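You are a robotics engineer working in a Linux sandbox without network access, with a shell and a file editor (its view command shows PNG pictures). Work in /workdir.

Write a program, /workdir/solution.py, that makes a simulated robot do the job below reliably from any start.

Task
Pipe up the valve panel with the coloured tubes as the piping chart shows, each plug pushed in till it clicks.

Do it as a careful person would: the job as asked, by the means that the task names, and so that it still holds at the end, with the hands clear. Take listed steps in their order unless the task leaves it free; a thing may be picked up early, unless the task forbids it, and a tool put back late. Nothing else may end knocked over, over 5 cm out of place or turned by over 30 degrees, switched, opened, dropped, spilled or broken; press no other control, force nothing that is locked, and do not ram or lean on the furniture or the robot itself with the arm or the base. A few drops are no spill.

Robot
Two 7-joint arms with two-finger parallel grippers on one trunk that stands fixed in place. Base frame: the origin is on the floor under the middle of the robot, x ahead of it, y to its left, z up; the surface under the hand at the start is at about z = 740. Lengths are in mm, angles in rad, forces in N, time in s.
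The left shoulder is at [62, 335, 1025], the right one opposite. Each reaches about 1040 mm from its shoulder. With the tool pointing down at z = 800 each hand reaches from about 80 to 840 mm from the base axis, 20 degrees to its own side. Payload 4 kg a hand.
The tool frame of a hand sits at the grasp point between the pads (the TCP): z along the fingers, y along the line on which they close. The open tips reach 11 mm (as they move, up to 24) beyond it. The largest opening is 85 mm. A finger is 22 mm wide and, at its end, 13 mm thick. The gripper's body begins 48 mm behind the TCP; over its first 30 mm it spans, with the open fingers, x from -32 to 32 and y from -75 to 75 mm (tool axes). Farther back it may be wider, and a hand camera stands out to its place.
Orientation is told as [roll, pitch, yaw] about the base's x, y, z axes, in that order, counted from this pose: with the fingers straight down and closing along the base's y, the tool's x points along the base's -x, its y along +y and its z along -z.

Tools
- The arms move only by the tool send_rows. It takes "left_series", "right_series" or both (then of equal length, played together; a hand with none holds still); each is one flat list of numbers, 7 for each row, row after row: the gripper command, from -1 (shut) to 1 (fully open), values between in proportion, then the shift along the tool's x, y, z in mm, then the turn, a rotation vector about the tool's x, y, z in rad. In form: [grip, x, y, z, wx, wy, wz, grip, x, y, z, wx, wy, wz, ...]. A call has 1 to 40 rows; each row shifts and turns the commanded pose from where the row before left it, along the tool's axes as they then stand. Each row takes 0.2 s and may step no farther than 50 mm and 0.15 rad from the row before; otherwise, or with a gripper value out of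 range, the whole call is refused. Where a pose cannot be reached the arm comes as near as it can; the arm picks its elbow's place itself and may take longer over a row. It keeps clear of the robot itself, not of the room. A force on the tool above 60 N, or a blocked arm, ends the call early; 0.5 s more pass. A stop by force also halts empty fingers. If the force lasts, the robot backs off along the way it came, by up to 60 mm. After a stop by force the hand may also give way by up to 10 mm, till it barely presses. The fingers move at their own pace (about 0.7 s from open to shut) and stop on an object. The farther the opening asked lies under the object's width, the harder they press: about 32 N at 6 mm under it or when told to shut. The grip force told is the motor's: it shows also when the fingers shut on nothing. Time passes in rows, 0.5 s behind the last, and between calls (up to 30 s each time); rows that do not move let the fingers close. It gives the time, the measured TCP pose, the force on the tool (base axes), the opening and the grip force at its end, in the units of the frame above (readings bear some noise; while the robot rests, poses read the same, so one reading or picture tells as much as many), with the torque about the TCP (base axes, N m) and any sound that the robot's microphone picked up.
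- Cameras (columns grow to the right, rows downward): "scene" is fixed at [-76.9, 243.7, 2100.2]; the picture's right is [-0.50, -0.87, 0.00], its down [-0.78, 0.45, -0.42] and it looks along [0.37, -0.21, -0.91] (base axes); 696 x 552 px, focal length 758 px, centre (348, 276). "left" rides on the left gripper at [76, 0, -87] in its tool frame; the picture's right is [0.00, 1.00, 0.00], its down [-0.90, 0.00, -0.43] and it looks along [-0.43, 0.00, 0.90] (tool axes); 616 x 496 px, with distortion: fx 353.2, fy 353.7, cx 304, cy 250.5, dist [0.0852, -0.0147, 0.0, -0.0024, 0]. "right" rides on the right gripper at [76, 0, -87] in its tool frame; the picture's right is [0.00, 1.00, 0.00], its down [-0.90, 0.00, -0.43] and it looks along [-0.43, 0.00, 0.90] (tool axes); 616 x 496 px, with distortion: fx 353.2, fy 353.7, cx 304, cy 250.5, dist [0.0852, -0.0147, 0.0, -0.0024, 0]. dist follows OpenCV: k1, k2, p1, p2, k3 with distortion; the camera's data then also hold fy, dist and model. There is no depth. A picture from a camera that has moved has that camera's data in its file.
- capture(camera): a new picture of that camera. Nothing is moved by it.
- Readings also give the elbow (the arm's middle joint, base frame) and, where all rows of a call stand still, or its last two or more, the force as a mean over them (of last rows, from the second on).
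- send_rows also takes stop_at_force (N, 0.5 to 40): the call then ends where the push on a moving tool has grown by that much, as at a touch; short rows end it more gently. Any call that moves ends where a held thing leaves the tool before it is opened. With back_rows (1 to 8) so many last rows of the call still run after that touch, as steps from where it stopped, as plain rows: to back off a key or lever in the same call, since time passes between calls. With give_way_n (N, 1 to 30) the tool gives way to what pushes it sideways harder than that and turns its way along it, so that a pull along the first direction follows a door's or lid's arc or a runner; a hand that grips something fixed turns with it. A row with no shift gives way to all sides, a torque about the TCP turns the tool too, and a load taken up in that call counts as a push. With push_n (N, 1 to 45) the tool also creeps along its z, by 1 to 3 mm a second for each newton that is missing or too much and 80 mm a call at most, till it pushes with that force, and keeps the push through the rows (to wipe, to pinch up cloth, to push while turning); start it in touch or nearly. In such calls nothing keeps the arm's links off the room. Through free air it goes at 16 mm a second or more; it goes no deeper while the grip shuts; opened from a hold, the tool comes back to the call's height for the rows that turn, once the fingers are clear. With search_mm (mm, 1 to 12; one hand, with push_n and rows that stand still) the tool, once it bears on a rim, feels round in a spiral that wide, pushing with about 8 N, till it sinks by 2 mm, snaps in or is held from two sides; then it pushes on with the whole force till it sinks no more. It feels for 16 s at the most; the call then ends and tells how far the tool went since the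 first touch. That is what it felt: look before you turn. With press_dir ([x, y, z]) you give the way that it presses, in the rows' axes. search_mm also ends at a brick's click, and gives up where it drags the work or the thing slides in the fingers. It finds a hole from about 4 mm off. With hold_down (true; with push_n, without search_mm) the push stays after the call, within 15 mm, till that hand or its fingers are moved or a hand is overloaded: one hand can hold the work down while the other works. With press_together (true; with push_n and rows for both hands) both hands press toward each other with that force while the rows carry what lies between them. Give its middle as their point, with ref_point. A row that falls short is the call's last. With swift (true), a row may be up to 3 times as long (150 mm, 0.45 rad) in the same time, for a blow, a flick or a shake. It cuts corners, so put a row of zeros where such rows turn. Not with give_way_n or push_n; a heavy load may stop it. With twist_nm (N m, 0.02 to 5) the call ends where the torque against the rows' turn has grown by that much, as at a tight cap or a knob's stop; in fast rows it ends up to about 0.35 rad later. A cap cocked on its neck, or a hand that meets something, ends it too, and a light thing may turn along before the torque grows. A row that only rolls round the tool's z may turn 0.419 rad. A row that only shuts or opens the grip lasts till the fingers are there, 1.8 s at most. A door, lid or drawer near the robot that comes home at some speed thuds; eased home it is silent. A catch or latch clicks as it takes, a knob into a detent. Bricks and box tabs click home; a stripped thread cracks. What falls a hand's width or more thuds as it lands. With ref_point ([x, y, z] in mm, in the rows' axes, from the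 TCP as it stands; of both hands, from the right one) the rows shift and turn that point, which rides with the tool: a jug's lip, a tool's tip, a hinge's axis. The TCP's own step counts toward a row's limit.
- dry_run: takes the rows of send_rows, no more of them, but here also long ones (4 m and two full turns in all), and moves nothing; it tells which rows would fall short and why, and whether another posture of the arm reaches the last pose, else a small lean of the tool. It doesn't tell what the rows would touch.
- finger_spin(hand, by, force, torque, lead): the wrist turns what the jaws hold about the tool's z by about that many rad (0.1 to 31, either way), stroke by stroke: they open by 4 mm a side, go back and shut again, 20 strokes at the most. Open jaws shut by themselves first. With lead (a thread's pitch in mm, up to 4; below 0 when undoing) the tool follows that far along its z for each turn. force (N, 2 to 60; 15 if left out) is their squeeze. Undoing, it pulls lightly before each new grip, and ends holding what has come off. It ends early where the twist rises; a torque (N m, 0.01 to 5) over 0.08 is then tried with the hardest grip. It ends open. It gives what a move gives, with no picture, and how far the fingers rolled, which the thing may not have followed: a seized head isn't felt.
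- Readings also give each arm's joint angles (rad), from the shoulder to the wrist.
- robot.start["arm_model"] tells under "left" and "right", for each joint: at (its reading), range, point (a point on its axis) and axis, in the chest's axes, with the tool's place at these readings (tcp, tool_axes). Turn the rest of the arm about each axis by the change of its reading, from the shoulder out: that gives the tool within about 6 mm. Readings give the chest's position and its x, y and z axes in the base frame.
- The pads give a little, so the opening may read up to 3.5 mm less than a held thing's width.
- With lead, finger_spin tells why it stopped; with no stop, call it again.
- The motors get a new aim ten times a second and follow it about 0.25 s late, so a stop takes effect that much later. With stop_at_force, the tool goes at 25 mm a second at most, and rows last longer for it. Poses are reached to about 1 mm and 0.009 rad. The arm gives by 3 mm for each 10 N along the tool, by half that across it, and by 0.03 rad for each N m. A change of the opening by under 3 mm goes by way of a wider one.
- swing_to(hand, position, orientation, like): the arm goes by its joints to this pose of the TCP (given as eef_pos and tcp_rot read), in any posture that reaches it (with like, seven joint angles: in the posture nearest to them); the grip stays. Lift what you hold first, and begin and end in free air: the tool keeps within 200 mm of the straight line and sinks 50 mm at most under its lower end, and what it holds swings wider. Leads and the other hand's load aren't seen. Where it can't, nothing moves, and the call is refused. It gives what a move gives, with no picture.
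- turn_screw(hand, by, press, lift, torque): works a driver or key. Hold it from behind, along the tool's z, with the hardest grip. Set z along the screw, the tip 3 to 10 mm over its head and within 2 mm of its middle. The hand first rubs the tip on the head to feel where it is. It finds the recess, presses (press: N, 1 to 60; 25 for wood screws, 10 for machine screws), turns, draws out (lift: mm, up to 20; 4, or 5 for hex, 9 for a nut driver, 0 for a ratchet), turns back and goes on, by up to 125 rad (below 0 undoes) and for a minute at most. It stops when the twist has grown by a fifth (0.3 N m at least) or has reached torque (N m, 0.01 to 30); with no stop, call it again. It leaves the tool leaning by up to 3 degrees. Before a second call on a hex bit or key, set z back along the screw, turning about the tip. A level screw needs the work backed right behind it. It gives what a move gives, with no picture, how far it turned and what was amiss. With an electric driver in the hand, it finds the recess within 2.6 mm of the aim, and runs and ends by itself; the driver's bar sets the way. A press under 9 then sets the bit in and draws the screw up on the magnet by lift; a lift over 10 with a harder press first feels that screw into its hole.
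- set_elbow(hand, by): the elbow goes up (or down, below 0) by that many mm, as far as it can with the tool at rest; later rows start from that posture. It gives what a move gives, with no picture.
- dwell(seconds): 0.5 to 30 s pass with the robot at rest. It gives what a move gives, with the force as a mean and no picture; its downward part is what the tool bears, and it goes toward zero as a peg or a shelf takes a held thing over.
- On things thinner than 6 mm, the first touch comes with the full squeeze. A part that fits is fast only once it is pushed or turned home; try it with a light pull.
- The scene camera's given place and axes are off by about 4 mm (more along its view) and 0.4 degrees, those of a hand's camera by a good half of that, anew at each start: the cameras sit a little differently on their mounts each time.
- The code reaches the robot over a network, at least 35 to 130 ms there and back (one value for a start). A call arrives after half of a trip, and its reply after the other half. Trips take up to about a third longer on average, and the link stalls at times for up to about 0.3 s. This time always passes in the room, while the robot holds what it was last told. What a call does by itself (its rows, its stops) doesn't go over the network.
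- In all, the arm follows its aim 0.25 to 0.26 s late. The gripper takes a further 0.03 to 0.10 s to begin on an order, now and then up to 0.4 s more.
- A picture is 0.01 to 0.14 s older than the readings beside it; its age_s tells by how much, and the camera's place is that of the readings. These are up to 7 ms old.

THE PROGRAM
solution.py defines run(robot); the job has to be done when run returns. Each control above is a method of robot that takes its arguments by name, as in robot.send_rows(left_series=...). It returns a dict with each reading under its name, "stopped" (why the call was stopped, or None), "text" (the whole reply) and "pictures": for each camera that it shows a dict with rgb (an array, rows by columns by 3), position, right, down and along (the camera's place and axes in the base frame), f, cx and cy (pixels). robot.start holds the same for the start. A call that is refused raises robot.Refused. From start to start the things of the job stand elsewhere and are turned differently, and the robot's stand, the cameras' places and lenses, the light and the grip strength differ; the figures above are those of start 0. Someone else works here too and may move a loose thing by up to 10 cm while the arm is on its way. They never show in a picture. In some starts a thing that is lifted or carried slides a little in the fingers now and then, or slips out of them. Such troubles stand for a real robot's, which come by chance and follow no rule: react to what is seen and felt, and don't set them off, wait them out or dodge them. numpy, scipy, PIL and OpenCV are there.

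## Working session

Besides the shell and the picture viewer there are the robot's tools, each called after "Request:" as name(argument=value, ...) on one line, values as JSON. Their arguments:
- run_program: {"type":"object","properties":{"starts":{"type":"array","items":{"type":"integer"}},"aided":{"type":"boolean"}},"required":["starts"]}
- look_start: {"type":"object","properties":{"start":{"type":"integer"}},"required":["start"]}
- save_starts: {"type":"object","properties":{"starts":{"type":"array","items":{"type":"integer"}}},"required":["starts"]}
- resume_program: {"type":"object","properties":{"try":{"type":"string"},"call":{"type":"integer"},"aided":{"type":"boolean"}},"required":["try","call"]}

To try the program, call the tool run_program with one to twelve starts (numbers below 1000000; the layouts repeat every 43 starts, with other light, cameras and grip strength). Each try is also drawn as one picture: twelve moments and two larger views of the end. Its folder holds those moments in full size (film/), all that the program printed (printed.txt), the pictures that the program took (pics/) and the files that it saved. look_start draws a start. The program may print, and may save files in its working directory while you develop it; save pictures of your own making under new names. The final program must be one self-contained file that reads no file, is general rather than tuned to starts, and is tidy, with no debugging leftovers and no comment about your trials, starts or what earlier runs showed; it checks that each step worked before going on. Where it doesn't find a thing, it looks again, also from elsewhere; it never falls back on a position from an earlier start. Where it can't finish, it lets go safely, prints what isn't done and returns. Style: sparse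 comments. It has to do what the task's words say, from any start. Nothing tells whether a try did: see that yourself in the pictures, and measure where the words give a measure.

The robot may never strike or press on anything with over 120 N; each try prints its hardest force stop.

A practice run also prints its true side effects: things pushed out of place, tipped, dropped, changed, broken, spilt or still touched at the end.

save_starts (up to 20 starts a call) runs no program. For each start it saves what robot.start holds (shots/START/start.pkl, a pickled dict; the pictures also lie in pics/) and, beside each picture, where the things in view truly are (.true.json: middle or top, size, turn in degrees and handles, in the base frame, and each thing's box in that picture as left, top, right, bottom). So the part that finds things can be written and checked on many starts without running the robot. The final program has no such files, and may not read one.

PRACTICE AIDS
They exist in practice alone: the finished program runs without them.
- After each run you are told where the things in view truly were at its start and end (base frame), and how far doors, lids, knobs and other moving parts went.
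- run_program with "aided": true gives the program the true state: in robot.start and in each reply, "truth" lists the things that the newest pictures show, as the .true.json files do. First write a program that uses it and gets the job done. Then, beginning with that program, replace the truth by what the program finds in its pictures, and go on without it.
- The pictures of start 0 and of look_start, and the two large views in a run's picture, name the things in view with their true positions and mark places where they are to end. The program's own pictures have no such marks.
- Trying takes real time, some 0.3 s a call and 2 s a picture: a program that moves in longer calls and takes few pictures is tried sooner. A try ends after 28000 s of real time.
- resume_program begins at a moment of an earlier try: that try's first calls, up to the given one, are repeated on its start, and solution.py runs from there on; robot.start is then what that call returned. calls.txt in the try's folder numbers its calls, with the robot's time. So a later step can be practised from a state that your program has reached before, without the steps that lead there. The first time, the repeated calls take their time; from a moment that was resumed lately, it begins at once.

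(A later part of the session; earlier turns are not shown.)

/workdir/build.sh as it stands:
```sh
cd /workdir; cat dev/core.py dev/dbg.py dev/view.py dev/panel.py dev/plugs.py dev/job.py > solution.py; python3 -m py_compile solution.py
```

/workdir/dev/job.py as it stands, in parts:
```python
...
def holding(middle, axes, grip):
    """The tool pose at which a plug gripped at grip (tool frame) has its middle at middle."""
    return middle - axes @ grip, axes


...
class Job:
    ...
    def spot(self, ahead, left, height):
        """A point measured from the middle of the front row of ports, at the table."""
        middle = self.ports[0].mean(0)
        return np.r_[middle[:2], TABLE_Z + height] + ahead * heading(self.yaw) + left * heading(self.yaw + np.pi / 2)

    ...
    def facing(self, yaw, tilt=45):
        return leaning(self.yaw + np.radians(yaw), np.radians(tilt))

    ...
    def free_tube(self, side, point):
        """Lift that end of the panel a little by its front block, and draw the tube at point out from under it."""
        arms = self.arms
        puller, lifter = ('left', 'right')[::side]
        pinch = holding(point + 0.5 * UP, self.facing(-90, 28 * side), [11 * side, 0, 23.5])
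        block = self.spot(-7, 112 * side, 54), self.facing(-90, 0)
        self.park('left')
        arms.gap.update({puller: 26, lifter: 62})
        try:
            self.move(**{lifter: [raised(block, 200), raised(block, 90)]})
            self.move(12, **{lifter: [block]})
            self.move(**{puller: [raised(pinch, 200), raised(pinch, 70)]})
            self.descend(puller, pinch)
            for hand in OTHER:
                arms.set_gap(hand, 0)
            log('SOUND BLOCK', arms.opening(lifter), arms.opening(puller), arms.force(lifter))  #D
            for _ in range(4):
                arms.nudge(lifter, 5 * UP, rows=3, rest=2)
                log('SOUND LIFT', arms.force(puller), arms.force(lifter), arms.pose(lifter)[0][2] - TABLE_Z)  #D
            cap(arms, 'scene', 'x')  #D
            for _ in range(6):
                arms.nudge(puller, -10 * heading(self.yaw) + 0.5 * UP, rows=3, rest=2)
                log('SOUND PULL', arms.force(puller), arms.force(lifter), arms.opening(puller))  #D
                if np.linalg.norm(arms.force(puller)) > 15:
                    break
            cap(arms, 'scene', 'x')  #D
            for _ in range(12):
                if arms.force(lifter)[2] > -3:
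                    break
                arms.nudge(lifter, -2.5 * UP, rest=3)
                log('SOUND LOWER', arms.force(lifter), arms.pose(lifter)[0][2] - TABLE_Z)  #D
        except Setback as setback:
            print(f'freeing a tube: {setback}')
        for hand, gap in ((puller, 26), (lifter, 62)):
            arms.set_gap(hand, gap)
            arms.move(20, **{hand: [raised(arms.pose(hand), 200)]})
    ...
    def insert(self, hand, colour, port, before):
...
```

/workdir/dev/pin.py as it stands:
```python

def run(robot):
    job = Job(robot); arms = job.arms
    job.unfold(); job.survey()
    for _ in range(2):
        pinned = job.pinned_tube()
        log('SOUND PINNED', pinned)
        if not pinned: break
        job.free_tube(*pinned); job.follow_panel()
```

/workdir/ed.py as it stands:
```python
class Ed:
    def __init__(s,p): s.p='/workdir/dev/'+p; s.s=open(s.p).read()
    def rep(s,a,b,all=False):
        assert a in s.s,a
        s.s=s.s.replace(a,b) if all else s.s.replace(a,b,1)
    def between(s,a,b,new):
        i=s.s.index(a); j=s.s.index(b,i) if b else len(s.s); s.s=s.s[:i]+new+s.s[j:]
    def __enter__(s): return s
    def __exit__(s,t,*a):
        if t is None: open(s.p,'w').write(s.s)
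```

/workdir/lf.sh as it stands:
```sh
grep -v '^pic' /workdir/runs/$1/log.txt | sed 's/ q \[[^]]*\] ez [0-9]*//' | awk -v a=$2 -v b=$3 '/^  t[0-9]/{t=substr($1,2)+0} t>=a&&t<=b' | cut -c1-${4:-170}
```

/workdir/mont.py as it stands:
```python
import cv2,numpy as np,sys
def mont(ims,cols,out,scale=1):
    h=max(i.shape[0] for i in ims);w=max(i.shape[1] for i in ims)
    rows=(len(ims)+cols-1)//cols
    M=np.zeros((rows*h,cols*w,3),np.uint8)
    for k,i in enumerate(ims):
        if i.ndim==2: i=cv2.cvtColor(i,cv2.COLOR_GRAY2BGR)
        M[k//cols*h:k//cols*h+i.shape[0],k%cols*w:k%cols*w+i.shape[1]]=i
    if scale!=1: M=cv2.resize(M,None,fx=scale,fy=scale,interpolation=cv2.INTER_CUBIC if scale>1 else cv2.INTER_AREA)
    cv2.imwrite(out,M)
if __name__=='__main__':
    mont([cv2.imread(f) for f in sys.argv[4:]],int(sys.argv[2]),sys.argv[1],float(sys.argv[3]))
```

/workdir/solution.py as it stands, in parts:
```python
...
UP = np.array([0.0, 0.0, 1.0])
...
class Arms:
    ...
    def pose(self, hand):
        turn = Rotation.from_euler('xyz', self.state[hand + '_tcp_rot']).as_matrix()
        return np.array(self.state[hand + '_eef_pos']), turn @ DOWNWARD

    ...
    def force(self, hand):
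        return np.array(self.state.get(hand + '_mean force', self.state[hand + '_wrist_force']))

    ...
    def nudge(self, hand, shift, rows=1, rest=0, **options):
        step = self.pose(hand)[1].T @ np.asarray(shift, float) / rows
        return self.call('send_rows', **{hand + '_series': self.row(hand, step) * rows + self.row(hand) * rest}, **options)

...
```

```bash
cd /workdir; cat dev/panel.py dev/plugs.py dev/inject.py; cat final.py
```

```text
TABLE_Z = 740.0
PANEL_HEIGHT, PORT_PITCH, ROW_GAP = 46.0, 56.0, 92.0


def port_grid(x, y, yaw):
    """Ports as [row, column]: front row first, columns from the robot's left."""
    back, right = heading(yaw), heading(yaw - np.pi / 2)
    return (np.array([x, y, TABLE_Z + PANEL_HEIGHT]) + (np.arange(2) - 0.5)[:, None, None] * ROW_GAP * back
            + (np.arange(6) - 2.5)[:, None] * PORT_PITCH * right)


def ring_response(view, grid, step):
    """How much each point of a level grid looks like the middle of a port's blue ring."""
    k = np.arange(-int(12 / step), int(12 / step) + 1) * step
    r = np.hypot(*np.meshgrid(k, k))
    ring, inner, outer = (np.clip((half - abs(r - mid)) / step + 0.5, 0, 1) for mid, half in ((7, 1.3), (0, 4.5), (10.8, 1.2)))
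    blue = view.sample(view.blueness(), grid).astype(np.float32)
    ring, inner, outer = (cv2.filter2D(blue, -1, (m / m.sum()).astype(np.float32)) for m in (ring, inner, outer))
    return ring - np.maximum(outer, (inner + outer) / 2)


def plug_response(view, grid, colour):
    """How much each point of a level grid looks like a port with a plug of this colour in it."""
    paint = view.sample(view.likeness(colour), grid + 14 * UP).astype(np.float32)
    return 0.08 * cv2.morphologyEx(paint, cv2.MORPH_OPEN, cv2.getStructuringElement(cv2.MORPH_ELLIPSE, (9, 9)))


def find_panel(views, plugs):
    """The panel's x, y and yaw, or None; plugs tells for each port the colour of the plug in it, if any."""
    grid = plane(300, 850, -450, 450, TABLE_Z + PANEL_HEIGHT)
    maps, peaks = {}, {}
    for plug in set(plugs):
        layers = [plug_response(v, grid, plug) if plug else ndimage.maximum_filter(ring_response(v, grid, 1.0), 5) for v in views]
        maps[plug] = smooth = ndimage.gaussian_filter(np.max(layers, 0), 3 if plug else 2)
        peaks[plug] = grid[(smooth == ndimage.maximum_filter(smooth, 15)) & (smooth > 0.025)][:, :2]
    best, found = 0, None
    for yaw in np.radians(np.arange(-45, 45.1, 0.5)):
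        layout = port_grid(0, 0, yaw).reshape(12, 3)[:, :2]
        middles = np.vstack([peaks[plug] - offset for plug, offset in zip(plugs, layout)])
        score = sum(np.minimum(ndimage.map_coordinates(maps[plug], (middles + offset - grid[0, 0, :2]).T, order=1), 0.08)
                    for plug, offset in zip(plugs, layout))
        if len(score) and score.max() > best:
            best, found = score.max(), np.r_[middles[score.argmax()], yaw]
    if found is None:
        return None
    seen = [maps[plug][tuple((port - grid[0, 0])[:2].astype(int))] > 0.03 if plug else any(find_ring(v, port, 12) is not None for v in views)
            for plug, port in zip(plugs, port_grid(*found).reshape(12, 3))]
    return found if sum(seen) >= 11 else None


def find_ring(view, port, reach=7.0):
    """Where the ring near a port appears, as a point at the port's height; None if it is not seen."""
    step, half = 0.5, reach + 13
    grid = plane(port[0] - half, port[0] + half, port[1] - half, port[1] + half, port[2], step)
    response = ring_response(view, grid, step)
    response[np.linalg.norm(grid - port, axis=2) > reach] = 0
    weight = np.maximum(0, response - 0.8 * response.max())
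    seen = (grid * weight[..., None]).sum((0, 1)) / max(weight.sum(), 1e-9)
    return seen if response.max() > 0.035 and np.linalg.norm(seen - port) < reach - 1 else None


def fit_panel(views, rough, plugs, mounts):
    """Fit the port grid and both cameras' mounts to the rings of the free ports; views maps hand to pictures."""
    ports = port_grid(*rough).reshape(12, 3)
    sightings = []
    for k, hand in enumerate(views):
        for view in views[hand]:
            rings = {i: find_ring(view, port, 12) for i, port in enumerate(ports) if not plugs[i]}
            rings = {i: view.project(ring) for i, ring in rings.items() if ring is not None}
            if rings:
                sightings.append((k, view, list(rings), np.array(list(rings.values()))))
    mount_error, reading_error = np.repeat([2.0, 0.004], 3), np.repeat([0.7, 0.002], 3)
    known = np.array([mounts[hand] for hand in views])
    spread = np.r_[10, 10, 0.05, np.tile(mount_error, 2), np.tile(reading_error, len(sightings))]

    def misfit(x):
        grid, errors, offsets = port_grid(*(rough + x[:3])).reshape(12, 3), [x / spread], x[3:].reshape(-1, 6)
        for i, (k, view, which, pixels) in enumerate(sightings):
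            view.remount(known[k] + offsets[k] + offsets[2 + i])
            errors.append(np.arcsinh((view.project(grid[which]) - pixels) / 0.5).ravel())
        return np.concatenate(errors)

    x = optimize.least_squares(misfit, np.zeros(len(spread)), x_scale=spread).x
    return rough + x[:3], dict(zip(views, known + x[3:15].reshape(2, 6)))


def white_of(views, ports):
    """A camera's colour cast, from the grey front block between the ports."""
    between = (ports[0, 1:] + ports[0, :-1]) / 2
    greys = np.vstack([np.stack([v.sample(v.rgb[..., k], between) for k in range(3)], -1) for v in views])
    grey = np.median(greys[greys.sum(1) > 0.6 * greys.sum(1).max()], 0)
    return grey / grey.mean()


# A plug along its axis, from its middle toward the pin's tip.
BODY_BACK, BODY_FRONT, PIN_TIP = -14.5, 7.5, 20.5
BODY_RADIUS, PIN_RADIUS, COLLAR_RADIUS = 7.1, 3.0, 4.2
LYING_Z = TABLE_Z + 6.5
COLOURS = ('red', 'blue', 'yellow')


class TableMap:
    """The tubes' colours as they lie on the table, merged from some views."""

    def __init__(self, views, x0, x1, y0, y1):
        self.views, self.grid = views, plane(x0, x1, y0, y1, LYING_Z)
        rating = []
        for view in views:
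            sight = np.ones(view.rgb.shape[:2], np.float32)
            sight[FINGER_ROW:] = 0.01
            down = (view.eye[2] - LYING_Z) / np.linalg.norm(self.grid - view.eye, axis=2)
            rating.append(view.sample(cv2.erode(sight, np.ones((9, 9)), borderValue=0), self.grid) * down)
        choice = np.argmax(rating, 0)
        self.layers = {c: np.choose(choice, [v.sample(v.likeness(c), self.grid) for v in views]) for c in COLOURS + ('brass',)}
        self.layers['anything'] = np.max(list(self.layers.values()), 0)
        disc = cv2.getStructuringElement(cv2.MORPH_ELLIPSE, (11, 11))
        self.layers['plugs'] = cv2.morphologyEx(self.layers['anything'], cv2.MORPH_OPEN, disc)

    def at(self, layer, middle, yaw, along, across):
        """Values on a patch laid out from plugs' middles, along and across their axes."""
        s, w = (v.ravel() for v in np.meshgrid(along, across))
        c, n = np.cos(yaw)[..., None], np.sin(yaw)[..., None]
        x = (middle[..., 0] - self.grid[0, 0, 0])[..., None] + s * c - w * n
        y = (middle[..., 1] - self.grid[0, 0, 1])[..., None] + s * n + w * c
        return ndimage.map_coordinates(layer, [x, y], order=1)

    def plugs(self, colour):
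        """(middle, yaw of the pin, score) of each lying plug of this colour."""
        paint, brass = self.layers[colour], self.layers['brass']
        thick = ndimage.gaussian_filter(paint, 4)
        peaks = (thick == ndimage.maximum_filter(thick, 7)) & (thick > 0.6)
        yaw = np.radians(np.arange(0, 360, 4.0))[:, None]
        found = []
        for peak in self.grid[peaks][np.argsort(-thick[peaks])][:40]:
            near = peak + plane(-4, 5, -4, 5, 0, 1.0).reshape(-1, 3)
            middle = near + 3.5 * np.stack([np.cos(yaw), np.sin(yaw), 0 * yaw], -1)

            def mean(layer, along, across):
                return self.at(layer, middle, yaw, along, across).mean(-1)

            body = mean(paint, np.linspace(-13, 6, 6), [-5.5, -2, 2, 5.5])
            score = (body - 0.4 * mean(paint, np.linspace(-13, 6, 4), [-9.5, 9.5])
                     - 0.4 * mean(paint, [-17, 10.5], [-6.5, 6.5]) - 0.3 * mean(paint, [-18.5, -17], [-1, 1])
                     + 0.4 * mean(brass, [10, 13, 16, 18], [-1, 1]) + 0.3 * mean(paint, [-23, -26, -29, -32], [0])
                     - 0.15 * mean(paint, [25, 29, 33], [0]))
            i, j = np.unravel_index(score.argmax(), score.shape)
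            if score[i, j] > 0.85 and body[i, j] > 0.7:
                found.append((middle[i, j], yaw[i, 0], score[i, j]))
        found.sort(key=lambda plug: -plug[2])
        return [a for i, a in enumerate(found) if all(np.linalg.norm(a[0] - b[0]) > 12 for b in found[:i])]

    def strands(self, colour):
        """(point, yaw) along the lying tubes of this colour."""
        paint = self.layers[colour]
        points = self.grid[::2, ::2][paint[::2, ::2] > 0.6]
        if not len(points):
            return []
        yaw = np.radians(np.arange(0, 180, 7.5))[:, None]
        along = np.arange(-18, 19, 4)
        score = self.at(paint, points, yaw, along, [0]).mean(-1) - self.at(paint, points, yaw, along, [-5, 5]).mean(-1)
        return [(p, yaw[i, 0]) for p, i, best in zip(points, score.argmax(0), score.max(0)) if best > 0.6]

    def burden(self, colour, middle, yaw):
        """How much other tubes touch or cross the tube behind this plug, counting more near the plug."""
        point, course, total = middle - 20 * heading(yaw), yaw + np.pi, 0
        turns = np.linspace(-0.45, 0.45, 13)
        for weight in np.linspace(1, 0.1, 22):
            fit = self.at(self.layers[colour], point, course + turns, np.arange(3, 22, 2), [0]).mean(-1) - 0.3 * abs(turns)
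            course += turns[fit.argmax()]
            point = point + 8 * heading(course)
            total += weight * self.cover('anything', point, course, [-2, 2], np.array([5.5, 7.5]))
        return total

    def cover(self, layer, middle, yaw, along, across):
        """How much of two patches, one on each side of a line, is covered."""
        return self.at(self.layers[layer], middle, np.array(yaw), along, np.r_[-across, across]).mean()


class PlugSight:
    """The pixels of one view around a plug, to be matched with its outline."""

    def __init__(self, view, colour, middle, axis, margin, hidden=None, before=None, weights=(1, 1)):
        ends = view.project(middle + np.outer([BODY_BACK, PIN_TIP], axis))
        self.pixel = np.linalg.norm(middle - view.eye) / view.focal[0]
        reach = (BODY_RADIUS + margin) / self.pixel
        low = np.maximum(ends.min(0) - reach, 0).astype(int)
        high = np.minimum(ends.max(0) + reach, view.rgb.shape[1::-1]).astype(int)
        stride = 2 if self.pixel < 0.4 else 1
        pixels = np.mgrid[low[0]:max(high[0], low[0]):stride, low[1]:max(high[1], low[1]):stride].reshape(2, -1).T
        self.eye, self.rays = view.eye, view.rays(pixels) if len(pixels) else np.zeros((0, 3))
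        keep = np.ones(len(pixels), bool) if hidden is None else ~hidden(self.eye, self.rays)
        if before is not None:
            clutter = cv2.dilate(np.maximum(before.likeness(colour), before.likeness('brass')), np.ones((3, 3)))
            keep &= clutter[pixels[:, 1], pixels[:, 0]] < 0.3
        self.rays, (u, v) = self.rays[keep], pixels[keep].T
        self.weights, self.alike = weights, 0.5 * (colour == 'yellow')
        self.paint = view.likeness(colour)[v, u]
        self.brass = cv2.morphologyEx(view.likeness('brass'), cv2.MORPH_CLOSE, np.ones((3, 3)))[v, u]

    def outline(self, middle, axis, blur):
        """Per pixel, how much of the coloured body and of the pin shows."""
        normal = np.cross(self.rays, axis)
        cos = np.maximum(np.linalg.norm(normal, axis=1), 0.05)
        sin, offset = self.rays @ axis, self.eye - middle
        across = abs(normal @ offset) / cos
        along = (offset @ axis - sin * (self.rays @ offset)) / cos ** 2

        def cylinder(radius, start, end):
            cap = np.sqrt(np.maximum(radius ** 2 - across ** 2, 0)) * abs(sin)
            return np.minimum(radius - across, np.minimum(along - start, end - along) * cos + cap)

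        tip = PIN_RADIUS - np.hypot(across, (along - np.clip(along, BODY_FRONT, PIN_TIP - PIN_RADIUS)) * cos)
        body, collar, pin = (0.5 + 0.5 * np.tanh(d / max(blur, self.pixel)) for d in (
            cylinder(BODY_RADIUS, BODY_BACK, BODY_FRONT), cylinder(COLLAR_RADIUS, -PIN_TIP, BODY_BACK), tip))
        return (body * (1 - collar), pin * (1 - body)) if offset @ axis < 0 else (body * (1 - pin), pin)

    def misfit(self, middle, axis, blur):
        body, pin = self.outline(middle, axis, blur)
        return np.r_[self.weights[0] * (self.paint - body - self.alike * pin),
                     self.weights[1] * (self.brass - pin - (self.alike > 0) * body)]

    def match(self, middle, axis):
        """Shares of the body's and the pin's outline that show the right colour."""
        body, pin = self.outline(middle, axis, 0)
        return [seen @ share / (share.sum() + 5) for seen, share in ((self.paint, body), (self.brass, pin))]


def fit_plug(sights, place, spread, start=None):
    """Fit place(x) -> (middle, axis) to the sights, and tell the misfit; x is expected to stray from 0 by spread."""
    x = np.zeros(len(spread)) if start is None else np.array(start, float)
    for blur in (2.5, 1.2, 0.5):
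        fit = optimize.least_squares(lambda x: np.concatenate([s.misfit(*place(x), blur) for s in sights] + [x / spread]),
                                     x, x_scale=spread, max_nfev=25, ftol=1e-4)
        x = fit.x
    return (*place(x), fit.cost)

import sys as _sys
# (tubes piped so far, caller, nth move of that caller): hands that lose their plug after that move
FAULTS = {(0, 'bring', 1): ['left'], (1, 'plug_front', 1): ['right'], (2, 'hand_over', 1): ['left'],
          (3, 'bring', 3): ['left'], (4, 'plug_front', 2): ['right'], (5, 'hand_over', 2): ['left']}
_seen = {}
_move = Job.move
def _faulty(self, step=36.0, **paths):
    _move(self, step, **paths)
    key = len(self.piped), _sys._getframe(1).f_code.co_name
    _seen[key] = _seen.get(key, 0) + 1
    for hand in FAULTS.get(key + (_seen[key],), []):
        log('SOUND INJECT', hand, key)
        self.arms.set_gap(hand, 30); self.arms.set_gap(hand, 0)
    self.check_grips()
Job.move = _faulty
import re
src=''.join(open(f'/workdir/dev/{n}.py').read() for n in ('core','view','panel','plugs','job'))
src='\n'.join(l for l in src.split('\n') if not l.endswith('#D'))
src=src.replace("def view(self, hand, tag=''):","def view(self, hand):")
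src=re.sub(r"(\.view\((?:\w+|'left'|'right')), '\w'\)",r"\1)",src)
open('/workdir/solution.py','w').write(src)
compile(src,'solution.py','exec')
assert not re.search(r"\b(log|cap|truly)\(",src)
```

```bash
cd /workdir; sh lf.sh 026_start15 60 200 190
```

```text
  t62.3 r [484.5, 26.3, 853.7] [-6, 35] F [-0.7, 0.8, 1.2] o 24.1
  t63.4 l [480.3, 330.1, 1080.4] [-80, 45] F [-0.07, 0.12, 0.11] o 23.8
  t68.8 r [501.1, -418.9, 1081.4] [-20, 25] F [0.1, 0.4, 0.1] o 24.1
panel [553.07, 29.81, 0.07] [2.99, 0.91, -3.61, -0.06, 0.09, 0.1] [0.55, 1.17, 3.48, -0.03, -0.06, 0.09] [5, 4]
  t76.2 l [361.2, 15.4, 1089.8] [-176, 0] F [-0.2, 0.4, -1.2] o 23.8
  t77.3 l [361.3, 15.8, 1089.8] [-176, 0] F [0.13, 0.13, 0.03] o 23.8
  t81.2 l [475.7, 176.5, 1041.2] [-176, -20] F [-0.1, 0.0, -0.3] o 23.8
  t82.3 l [475.8, 176.1, 1041.5] [-176, -20] F [-0.05, -0.12, 0.23] o 23.8
SOUND PINNED (1, array([475.58475808, 232.56406546, 740.        ]))
  t88.3 l [478.9, 329.3, 1080.5] [-80, 45] F [-0.1, -1.3, -0.1] o 23.8
  t93.8 r [489.1, 139.6, 829.5] [-86, 0] F [0.4, -0.4, -0.8] o 61.9
  t95.9 r [494.0, 135.6, 794.9] [-86, 0] F [0.5, 0.3, -0.3] o 61.9
STOP t99 stopped in row 11 (left hand): the force on the tool passed its limit at 60 N (the readings are from after the stop) (hand on the other arm); the commanded pose
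  t98.6 l [487.1, 238.8, 909.5] [-86, 29] F [0.1, 1.0, 5.3] o 34.3 stops so far: 1, the hardest at 60 N stopped in row 11 (left hand): the force on the tool passed its limit at 60 N (the rea
  t100.6 l [485.1, 238.3, 911.2] [-86, 29] F [-0.95, 2.99, 7.51] o 29.4 stops so far: 1, the hardest at 60 N
  t103.0 l [485.8, 239.8, 935.3] [-86, 28] F [1.3, 4.2, -3.3] o 25.6 stops so far: 1, the hardest at 60 N
  t105.8 l [481.0, 329.1, 1082.1] [-80, 45] F [0.7, -0.5, -0.1] o 24.4 stops so far: 1, the hardest at 60 N
  t106.6 r [494.0, 134.8, 790.6] [-86, 3] F [0.86, -0.13, 4.6] o 62.6 stops so far: 1, the hardest at 60 N
  t109.7 r [492.3, 134.3, 938.3] [-86, 3] F [0.3, 0.2, 0.7] o 62.1 stops so far: 1, the hardest at 60 N
  t115.2 r [501.9, -419.4, 1081.8] [-20, 25] F [-0.6, 0.4, 0.3] o 24.0 stops so far: 1, the hardest at 60 N
  t120.2 l [484.8, 24.0, 1080.0] [-176, -20] F [0.5, 0.3, -0.2] o 24.4 stops so far: 1, the hardest at 60 N
  t121.3 l [485.0, 24.2, 1080.0] [-176, -20] F [0.08, 0.03, 0.13] o 24.4 stops so far: 1, the hardest at 60 N
FOLLOW 12 12 [None, None, None, None, None, None, None, None, None, None, None, None]
  t124.0 l [360.2, 17.8, 1090.3] [-176, 0] F [-0.3, 0.1, -0.1] o 24.4 stops so far: 1, the hardest at 60 N
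  t125.1 l [360.3, 17.6, 1089.9] [-176, 0] F [-0.22, 0.04, -0.2] o 24.4 stops so far: 1, the hardest at 60 N
  t128.8 l [478.2, 174.2, 1040.5] [-176, -20] F [-0.3, 0.7, 0.0] o 24.4 stops so far: 1, the hardest at 60 N
  t129.9 l [478.2, 174.2, 1040.3] [-176, -20] F [0.09, 0.14, 0.05] o 24.4 stops so far: 1, the hardest at 60 N
SOUND PINNED (1, array([475.54531174, 232.41095117, 740.        ]))
  t136.0 l [478.9, 329.4, 1079.5] [-80, 45] F [0.2, 0.2, -0.6] o 24.4 stops so far: 1, the hardest at 60 N
  t141.6 r [490.5, 140.1, 830.3] [-86, 0] F [0.2, 0.4, 0.4] o 62.0 stops so far: 1, the hardest at 60 N
  t143.9 r [491.7, 136.4, 794.2] [-86, 0] F [0.5, -0.1, 0.8] o 62.0 stops so far: 1, the hardest at 60 N
  t147.2 l [474.9, 233.2, 810.9] [-86, 28] F [0.1, 0.1, -0.5] o 28.6 stops so far: 1, the hardest at 60 N
  t148.1 l [479.2, 236.4, 792.5] [-86, 29] F [-4.2, 3.5, 25.3] o 25.7 stops so far: 1, the hardest at 60 N
  t148.9 l [478.8, 236.0, 791.4] [-86, 29] F [-4.62, 4.32, 25.02] o 25.7 stops so far: 1, the hardest at 60 N
STOP t152 stopped in row 10 (right hand): the force on the tool passed its limit at 60 N (the readings are from after the stop) (hand on the other arm); the commanded pos
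  t151.6 l [477.9, 233.9, 893.9] [-86, 28] F [-0.4, 0.3, 0.1] o 25.7 stops so far: 2, the hardest at 60 N stopped in row 10 (right hand): the force on the tool passed its limit at 60 N (the 
  t154.6 l [480.7, 330.6, 1079.6] [-80, 45] F [0.0, 0.0, 0.8] o 24.2 stops so far: 2, the hardest at 60 N
  t155.4 r [494.4, 136.2, 800.9] [-86, -2] F [0.0, 0.18, -0.01] o 62.3 stops so far: 2, the hardest at 60 N
  t158.3 r [494.5, 136.4, 940.1] [-86, -2] F [-0.8, 1.0, -0.6] o 62.3 stops so far: 2, the hardest at 60 N
  t163.8 r [500.3, -419.2, 1081.7] [-20, 25] F [0.5, 0.1, -0.3] o 23.9 stops so far: 2, the hardest at 60 N
  t168.8 l [487.8, 27.0, 1080.0] [-176, -20] F [-0.8, -0.2, -1.3] o 24.2 stops so far: 2, the hardest at 60 N
  t169.9 l [487.7, 27.1, 1080.1] [-176, -20] F [-0.05, 0.0, -0.36] o 24.2 stops so far: 2, the hardest at 60 N
FOLLOW 12 12 [None, None, None, None, None, None, None, None, None, None, None, None]
```

```bash
cd /workdir; cat show.py; grep '^pic' runs/026_start15/log.txt | tr '\n' ' '; grep '^pic' runs/025_start15/log.txt | tr '\n' ' '
```

```text
import pickle,sys,glob,cv2
from mont import mont
d=sys.argv[1]; ims=[]
for a in sys.argv[4:]:
    fs=sorted(glob.glob(f'runs/{d}/c{int(a):03d}_*.pkl' if a.isdigit() else f'runs/{d}/c*_{a}.pkl'))
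    for f in fs:
        im=list(pickle.load(open(f,'rb'))['pictures'].values())[0]['rgb'][...,::-1].copy()
        cv2.putText(im,f.split('/')[-1][:-4],(4,16),0,.55,(0,255,255),1); ims.append(im)
mont(ims,int(sys.argv[2]),'v/a.png',float(sys.argv[3]))
pic c001_left_s pic c002_left_s pic c003_left_s pic c004_left_s pic c005_left_s pic c006_right_s pic c007_right_s pic c008_right_s pic c009_right_s pic c010_left_s pic c011_left_s pic c012_left_s pic c013_left_s pic c014_left_s pic c015_left_s pic c001_left_s pic c002_left_s pic c003_left_s pic c004_left_s pic c005_left_s pic c006_right_s pic c007_right_s pic c008_right_s pic c009_right_s pic c010_left_s pic c011_left_s pic c012_scene_x pic c013_scene_x pic c014_left_s pic c015_left_s pic c016_left_s pic c017_left_s pic c018_left_s pic c019_scene_x pic c020_scene_x pic c021_left_s pic c022_left_s pic c023_left_s 
```

```bash
cd /workdir; python3 show.py 026_start15 2 1.2 3 5 10 11; python3 - <<'E'
import sys; sys.path.insert(0,'/workdir')
from ed import Ed
with Ed('job.py') as e:
    e.rep("block = self.spot(-7, 112 * side, 54), self.facing(-90, 0)","block = holding(self.spot(-7, 108 * side, 35), self.facing(-90, -25 * side), [-11 * side, 0, 21])")
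    e.rep("self.facing(-90, 28 * side)","self.facing(-90, 25 * side)")
E
sh build.sh && cat dev/pin.py >> solution.py
```

```text
(no output)
```

View /workdir/v/a.png

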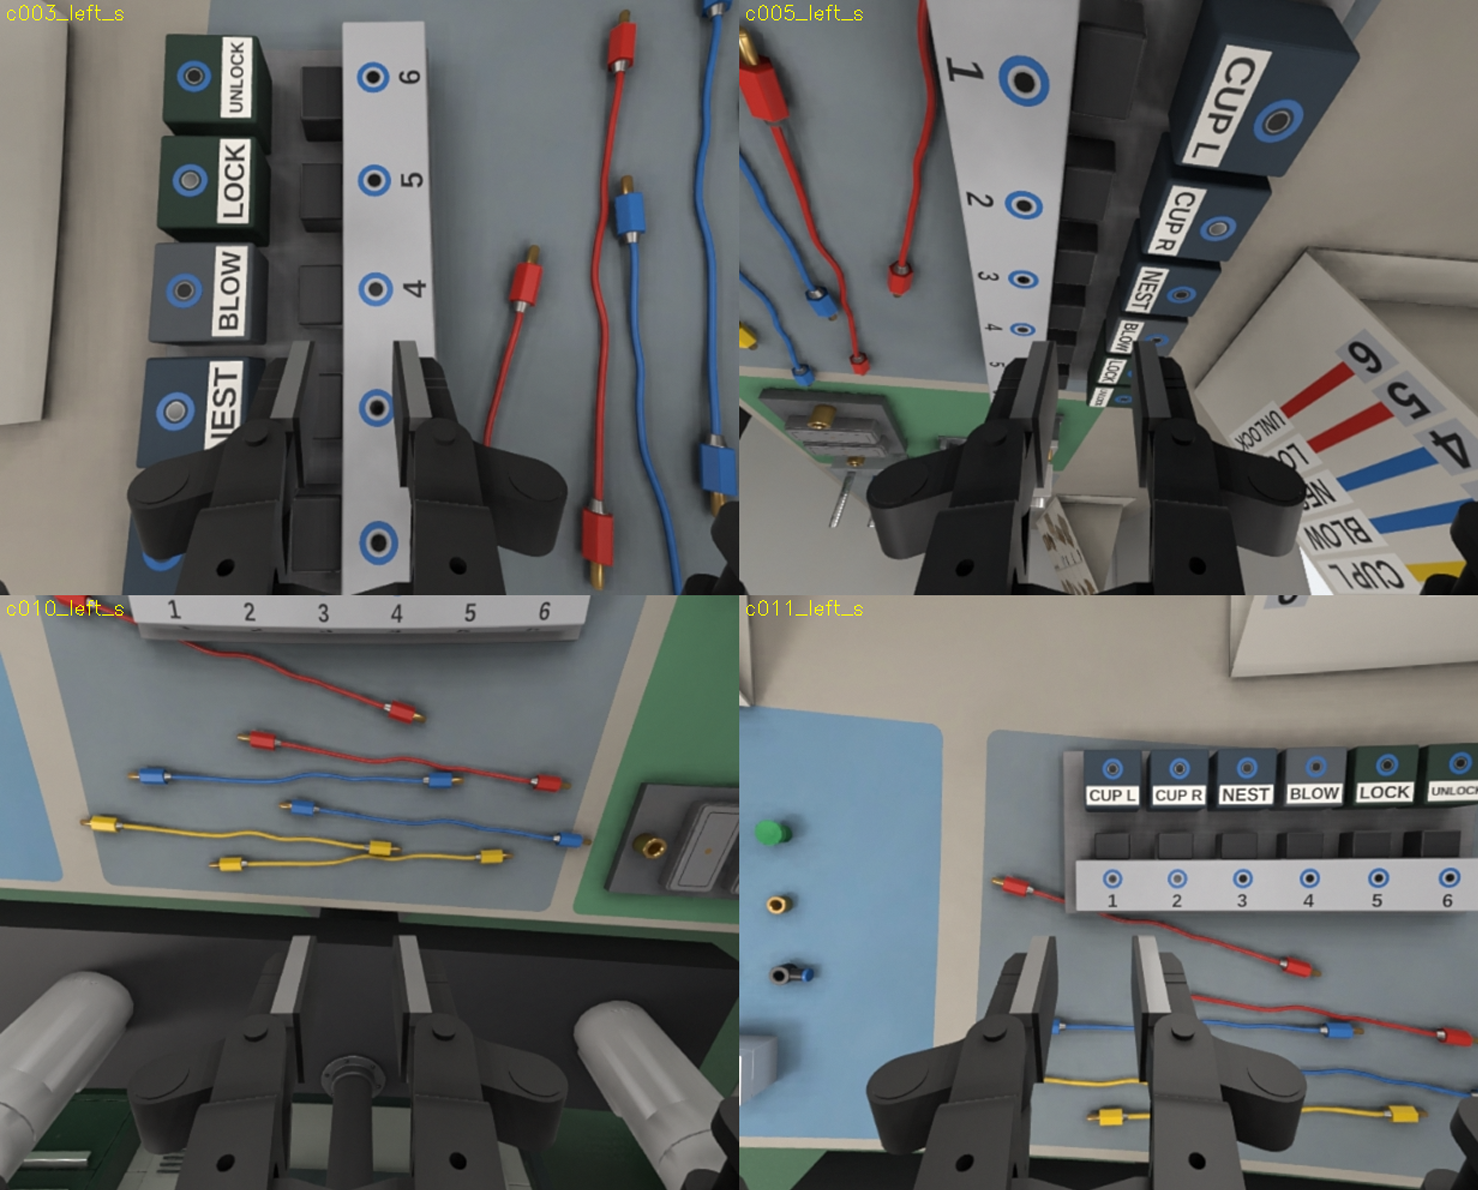

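Request:
run_program(starts=[15])

```text
start 15: the program ran to its end; ended at 174 s after 126 calls; force stops 0; side effects: none; picture: runs/027_start15/film.png
truly, at the start (base frame, mm): yellow tube middle [274.0, 11.0, 743.0]; yellow plug middle [259.0, 154.0, 746.0], turned -102.0 degrees; yellow plug middle [288.0, -132.0, 746.0], turned -115.0 degrees; yellow tube middle [292.0, 132.0, 743.0]; yellow plug middle [294.0, 275.0, 746.0], turned -109.0 degrees; yellow plug middle [289.0, -12.0, 746.0], turned -122.0 degrees; blue tube middle [319.0, -65.0, 743.0]; blue plug middle [327.0, 78.0, 746.0], turned -132.0 degrees; blue plug middle [311.0, -209.0, 746.0], turned -70.0 degrees; blue tube middle [355.0, 78.0, 743.0]; blue plug middle [346.0, 221.0, 746.0], turned -126.0 degrees; blue plug middle [364.0, -65.0, 746.0], turned -63.0 degrees; red tube middle [378.0, -28.0, 743.0]; red plug middle [388.0, 115.0, 746.0], turned -106.0 degrees; red plug middle [367.0, -171.0, 746.0], turned -126.0 degrees; red tube middle [452.0, 120.0, 744.0]
truly, at the end (base frame, mm): yellow tube middle [274.0, 11.0, 743.0]; yellow plug middle [259.0, 154.0, 746.0], turned -102.0 degrees; yellow plug middle [288.0, -132.0, 746.0], turned -115.0 degrees; yellow tube middle [292.0, 132.0, 743.0]; yellow plug middle [294.0, 275.0, 746.0], turned -109.0 degrees; yellow plug middle [289.0, -12.0, 746.0], turned -122.0 degrees; blue tube middle [319.0, -65.0, 743.0]; blue plug middle [327.0, 78.0, 746.0], turned -132.0 degrees; blue plug middle [311.0, -209.0, 746.0], turned -70.0 degrees; blue tube middle [355.0, 78.0, 743.0]; blue plug middle [346.0, 221.0, 746.0], turned -126.0 degrees; blue plug middle [364.0, -65.0, 746.0], turned -63.0 degrees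; red tube middle [378.0, -28.0, 743.0]; red plug middle [388.0, 115.0, 746.0], turned -106.0 degrees; red plug middle [367.0, -171.0, 746.0], turned -126.0 degrees; red tube middle [447.0, 123.0, 743.0]
```

```bash
cd /workdir; sh lf.sh 027_start15 80 200 150 | grep -v '^  t.* [rl] .*zzz'; python3 show.py 027_start15 2 1.0 x 14 15 16
```

```text
  t81.4 l [477.5, 174.7, 1038.6] [-176, -20] F [-0.3, 0.8, 0.4] o 23.8
  t82.5 l [477.3, 174.2, 1038.8] [-176, -20] F [0.08, 0.05, 0.03] o 23.8
SOUND PINNED (1, array([475.63818781, 231.76011367, 740.        ]))
  t88.3 l [481.1, 330.8, 1081.6] [-80, 45] F [0.5, -0.3, 0.2] o 23.8
  t93.6 r [497.1, 135.4, 831.3] [-86, -25] F [0.2, -0.3, -0.8] o 62.0
  t95.8 r [492.9, 132.0, 797.7] [-86, -25] F [0.5, 0.3, -0.3] o 62.0
  t99.1 l [476.0, 232.8, 808.3] [-86, 25] F [-0.4, 0.0, 0.4] o 25.5
  t100.0 l [474.6, 231.7, 780.8] [-86, 25] F [0.1, -0.8, -0.9] o 25.5
  t101.9 l [475.3, 229.9, 766.2] [-86, 25] F [0.2, -0.6, 1.6] o 25.5 stopped in row 6 (left hand): the force on the tool changed by as much as was ask
touch -0.25
  t102.7 l [476.2, 230.2, 767.8] [-86, 25] F [-0.3, 0.1, 0.2] o 25.5
  t104.0 l [475.7, 231.6, 766.9] [-86, 25] F [-0.83, -0.28, -0.1] o 2.9
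  t105.7 r [494.9, 133.1, 798.0] [-86, -25] F [0.51, 0.17, 0.28] o 43.7
SOUND BLOCK 43.7 2.9 [0.51, 0.17, 0.28]
  t107.3 r [494.9, 133.1, 798.2] [-86, -25] F [2.64, 2.36, -6.08] o 43.7
SOUND LIFT [-2.2, -1.83, 0.48] [2.64, 2.36, -6.08] 58.2
  t108.9 r [492.8, 131.7, 799.3] [-86, -25] F [4.7, 3.39, -12.93] o 43.7
SOUND LIFT [-2.16, -2.18, 0.27] [4.7, 3.39, -12.93] 59.3
  t110.5 r [493.1, 132.9, 800.1] [-86, -24] F [4.81, 6.13, -18.61] o 43.7
SOUND LIFT [-2.73, -2.83, 0.79] [4.81, 6.13, -18.61] 60.1
  t112.1 r [491.3, 131.7, 802.1] [-86, -24] F [5.26, 5.4, -22.57] o 43.7
SOUND LIFT [-3.93, -3.84, 1.17] [5.26, 5.4, -22.57] 62.1
  t113.8 l [465.6, 229.9, 766.8] [-86, 25] F [-0.33, -2.91, -0.12] o 2.9
SOUND PULL [-0.33, -2.91, -0.12] [1.84, 2.96, -21.57] 2.9
  t115.4 l [458.9, 228.4, 767.6] [-86, 25] F [2.43, -4.11, -0.05] o 2.9
SOUND PULL [2.43, -4.11, -0.05] [0.37, 0.64, -21.08] 2.9
  t117.0 l [450.9, 227.0, 769.2] [-86, 25] F [6.87, -6.27, -1.07] o 2.9
SOUND PULL [6.87, -6.27, -1.07] [-2.48, -1.48, -19.58] 2.9
SOUND t119 heard: thud
  t118.7 l [442.3, 228.1, 770.0] [-86, 25] F [9.04, -5.47, -1.85] o 2.9 heard: thud
SOUND PULL [9.04, -5.47, -1.85] [-6.3, -1.14, -18.33] 2.9
  t120.2 l [437.1, 228.1, 771.5] [-85, 25] F [15.69, -6.55, -2.45] o 2.9
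SOUND PULL [15.69, -6.55, -2.45] [-11.06, -3.63, -15.97] 2.9
  t121.8 r [482.8, 132.9, 807.1] [-85, -25] F [-12.69, -4.29, -12.87] o 43.7
SOUND LOWER [-12.69, -4.29, -12.87] 67.1
  t123.2 r [484.0, 132.5, 807.4] [-85, -25] F [-13.79, -5.75, -10.51] o 43.7
SOUND LOWER [-13.79, -5.75, -10.51] 67.4
  t124.6 r [483.9, 132.8, 806.9] [-85, -25] F [-15.68, -7.12, -7.13] o 43.7
SOUND LOWER [-15.68, -7.12, -7.13] 66.9
  t126.0 r [484.1, 133.1, 806.8] [-85, -25] F [-16.62, -8.08, -4.31] o 43.7
SOUND LOWER [-16.62, -8.08, -4.31] 66.8
  t127.4 r [484.0, 134.8, 806.2] [-85, -25] F [-17.1, -7.76, -1.35] o 43.7
SOUND LOWER [-17.1, -7.76, -1.35] 66.2
  t129.5 l [441.4, 232.4, 767.4] [-85, 25] F [-0.16, 1.65, 1.07] o 25.7
  t132.8 l [431.5, 230.4, 943.2] [-86, 25] F [0.6, 0.1, -0.8] o 25.7
  t135.6 l [479.7, 330.2, 1079.6] [-80, 45] F [0.2, 0.4, 0.1] o 24.5
  t137.7 r [489.8, 137.9, 802.6] [-86, -25] F [-0.83, -1.01, -1.62] o 61.6
  t140.6 r [494.2, 132.4, 943.5] [-86, -25] F [-0.1, 0.3, 0.2] o 61.6
  t145.8 r [497.4, -418.7, 1081.8] [-20, 25] F [0.2, 0.4, 0.5] o 23.5
  t150.8 l [486.3, 22.8, 1079.8] [-176, -20] F [-0.3, 0.0, 0.5] o 24.5
  t152.0 l [486.5, 23.3, 1079.7] [-176, -20] F [-0.14, 0.13, -0.06] o 24.5
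FOLLOW 0 12 [None, None, None, None, None, None, None, None, None, None, None, None]
  t156.5 l [560.2, 49.8, 1079.3] [-90, 0] F [-0.1, -0.2, -0.1] o 24.5
  t157.6 l [560.1, 49.9, 1079.5] [-90, 0] F [-0.01, -0.03, 0.23] o 24.5
  t163.2 l [489.4, 92.2, 961.8] [-177, -25] F [0.0, -1.2, 1.9] o 24.5
  t164.3 l [489.4, 92.1, 961.9] [-177, -25] F [0.22, 0.02, 0.07] o 24.5
SOUND MOVED [549.0, 35.16, 0.08]
  t167.9 l [355.1, 19.9, 1090.2] [-176, 0] F [0.7, -0.1, 0.5] o 24.5
  t169.1 l [355.3, 20.1, 1089.9] [-176, 0] F [-0.07, 0.09, -0.11] o 24.5
  t172.9 l [470.6, 179.7, 1039.5] [-176, -20] F [0.8, 0.4, -0.6] o 24.5
  t174.0 l [470.5, 179.2, 1039.6] [-176, -20] F [0.08, -0.01, -0.2] o 24.5
SOUND PINNED None
```

View /workdir/v/a.png

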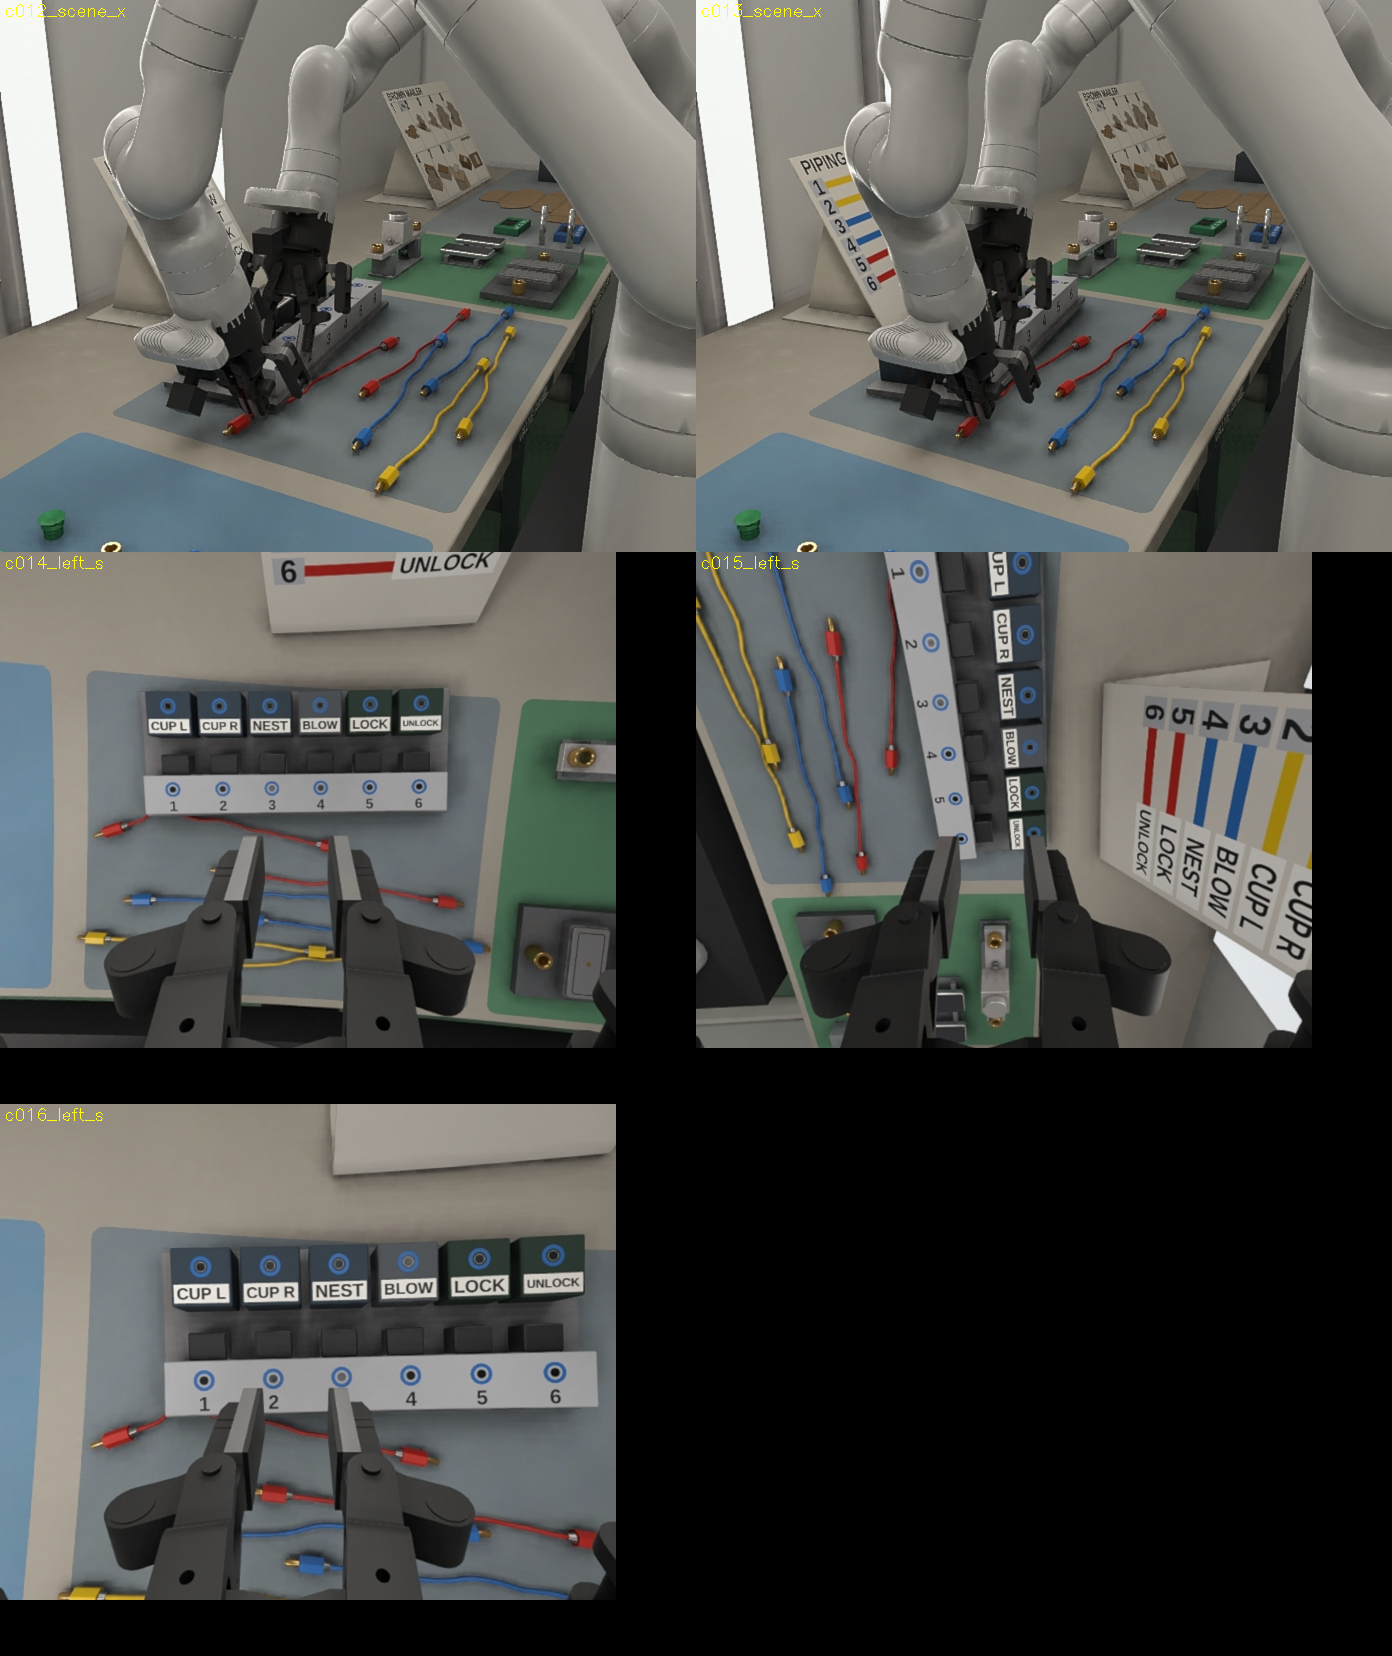

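```bash
cd /workdir; python3 - <<'E'
import sys; sys.path.insert(0,'/workdir')
from ed import Ed
with Ed('job.py') as e:
    e.rep("""            for _ in range(4):
                arms.nudge(lifter, 5 * UP, rows=3, rest=2)
""","""            for _ in range(10):
                if arms.pose(lifter)[0][2] > block[0][2] + 16 or arms.force(lifter)[2] < -35:
                    break
                arms.nudge(lifter, 5 * UP, rows=3, rest=2)
""")
    e.rep("for _ in range(12):\n                if arms.force(lifter)[2] > -3:","for _ in range(20):\n                if arms.force(lifter)[2] > -3:")
E
sh build.sh && cat dev/pin.py >> solution.py
```

```text
(no output)
```

Request:
run_program(starts=[15])

```text
start 15: the program ran to its end; ended at 180 s after 130 calls; force stops 0; side effects: none; picture: runs/028_start15/film.png
truly, at the start (base frame, mm): yellow tube middle [274.0, 11.0, 743.0]; yellow plug middle [259.0, 154.0, 746.0], turned -102.0 degrees; yellow plug middle [288.0, -132.0, 746.0], turned -115.0 degrees; yellow tube middle [292.0, 132.0, 743.0]; yellow plug middle [294.0, 275.0, 746.0], turned -109.0 degrees; yellow plug middle [289.0, -12.0, 746.0], turned -122.0 degrees; blue tube middle [319.0, -65.0, 743.0]; blue plug middle [327.0, 78.0, 746.0], turned -132.0 degrees; blue plug middle [311.0, -209.0, 746.0], turned -70.0 degrees; blue tube middle [355.0, 78.0, 743.0]; blue plug middle [346.0, 221.0, 746.0], turned -126.0 degrees; blue plug middle [364.0, -65.0, 746.0], turned -63.0 degrees; red tube middle [378.0, -28.0, 743.0]; red plug middle [388.0, 115.0, 746.0], turned -106.0 degrees; red plug middle [367.0, -171.0, 746.0], turned -126.0 degrees; red tube middle [452.0, 120.0, 744.0]
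truly, at the end (base frame, mm): yellow tube middle [274.0, 11.0, 743.0]; yellow plug middle [259.0, 154.0, 746.0], turned -102.0 degrees; yellow plug middle [288.0, -132.0, 746.0], turned -115.0 degrees; yellow tube middle [292.0, 132.0, 743.0]; yellow plug middle [294.0, 275.0, 746.0], turned -109.0 degrees; yellow plug middle [289.0, -12.0, 746.0], turned -122.0 degrees; blue tube middle [319.0, -65.0, 743.0]; blue plug middle [327.0, 78.0, 746.0], turned -132.0 degrees; blue plug middle [311.0, -209.0, 746.0], turned -70.0 degrees; blue tube middle [355.0, 78.0, 743.0]; blue plug middle [346.0, 221.0, 746.0], turned -126.0 degrees; blue plug middle [364.0, -65.0, 746.0], turned -63.0 degrees; red tube middle [378.0, -28.0, 743.0]; red plug middle [388.0, 115.0, 746.0], turned -106.0 degrees; red plug middle [367.0, -171.0, 746.0], turned -126.0 degrees; red tube middle [440.0, 117.0, 744.0]
```

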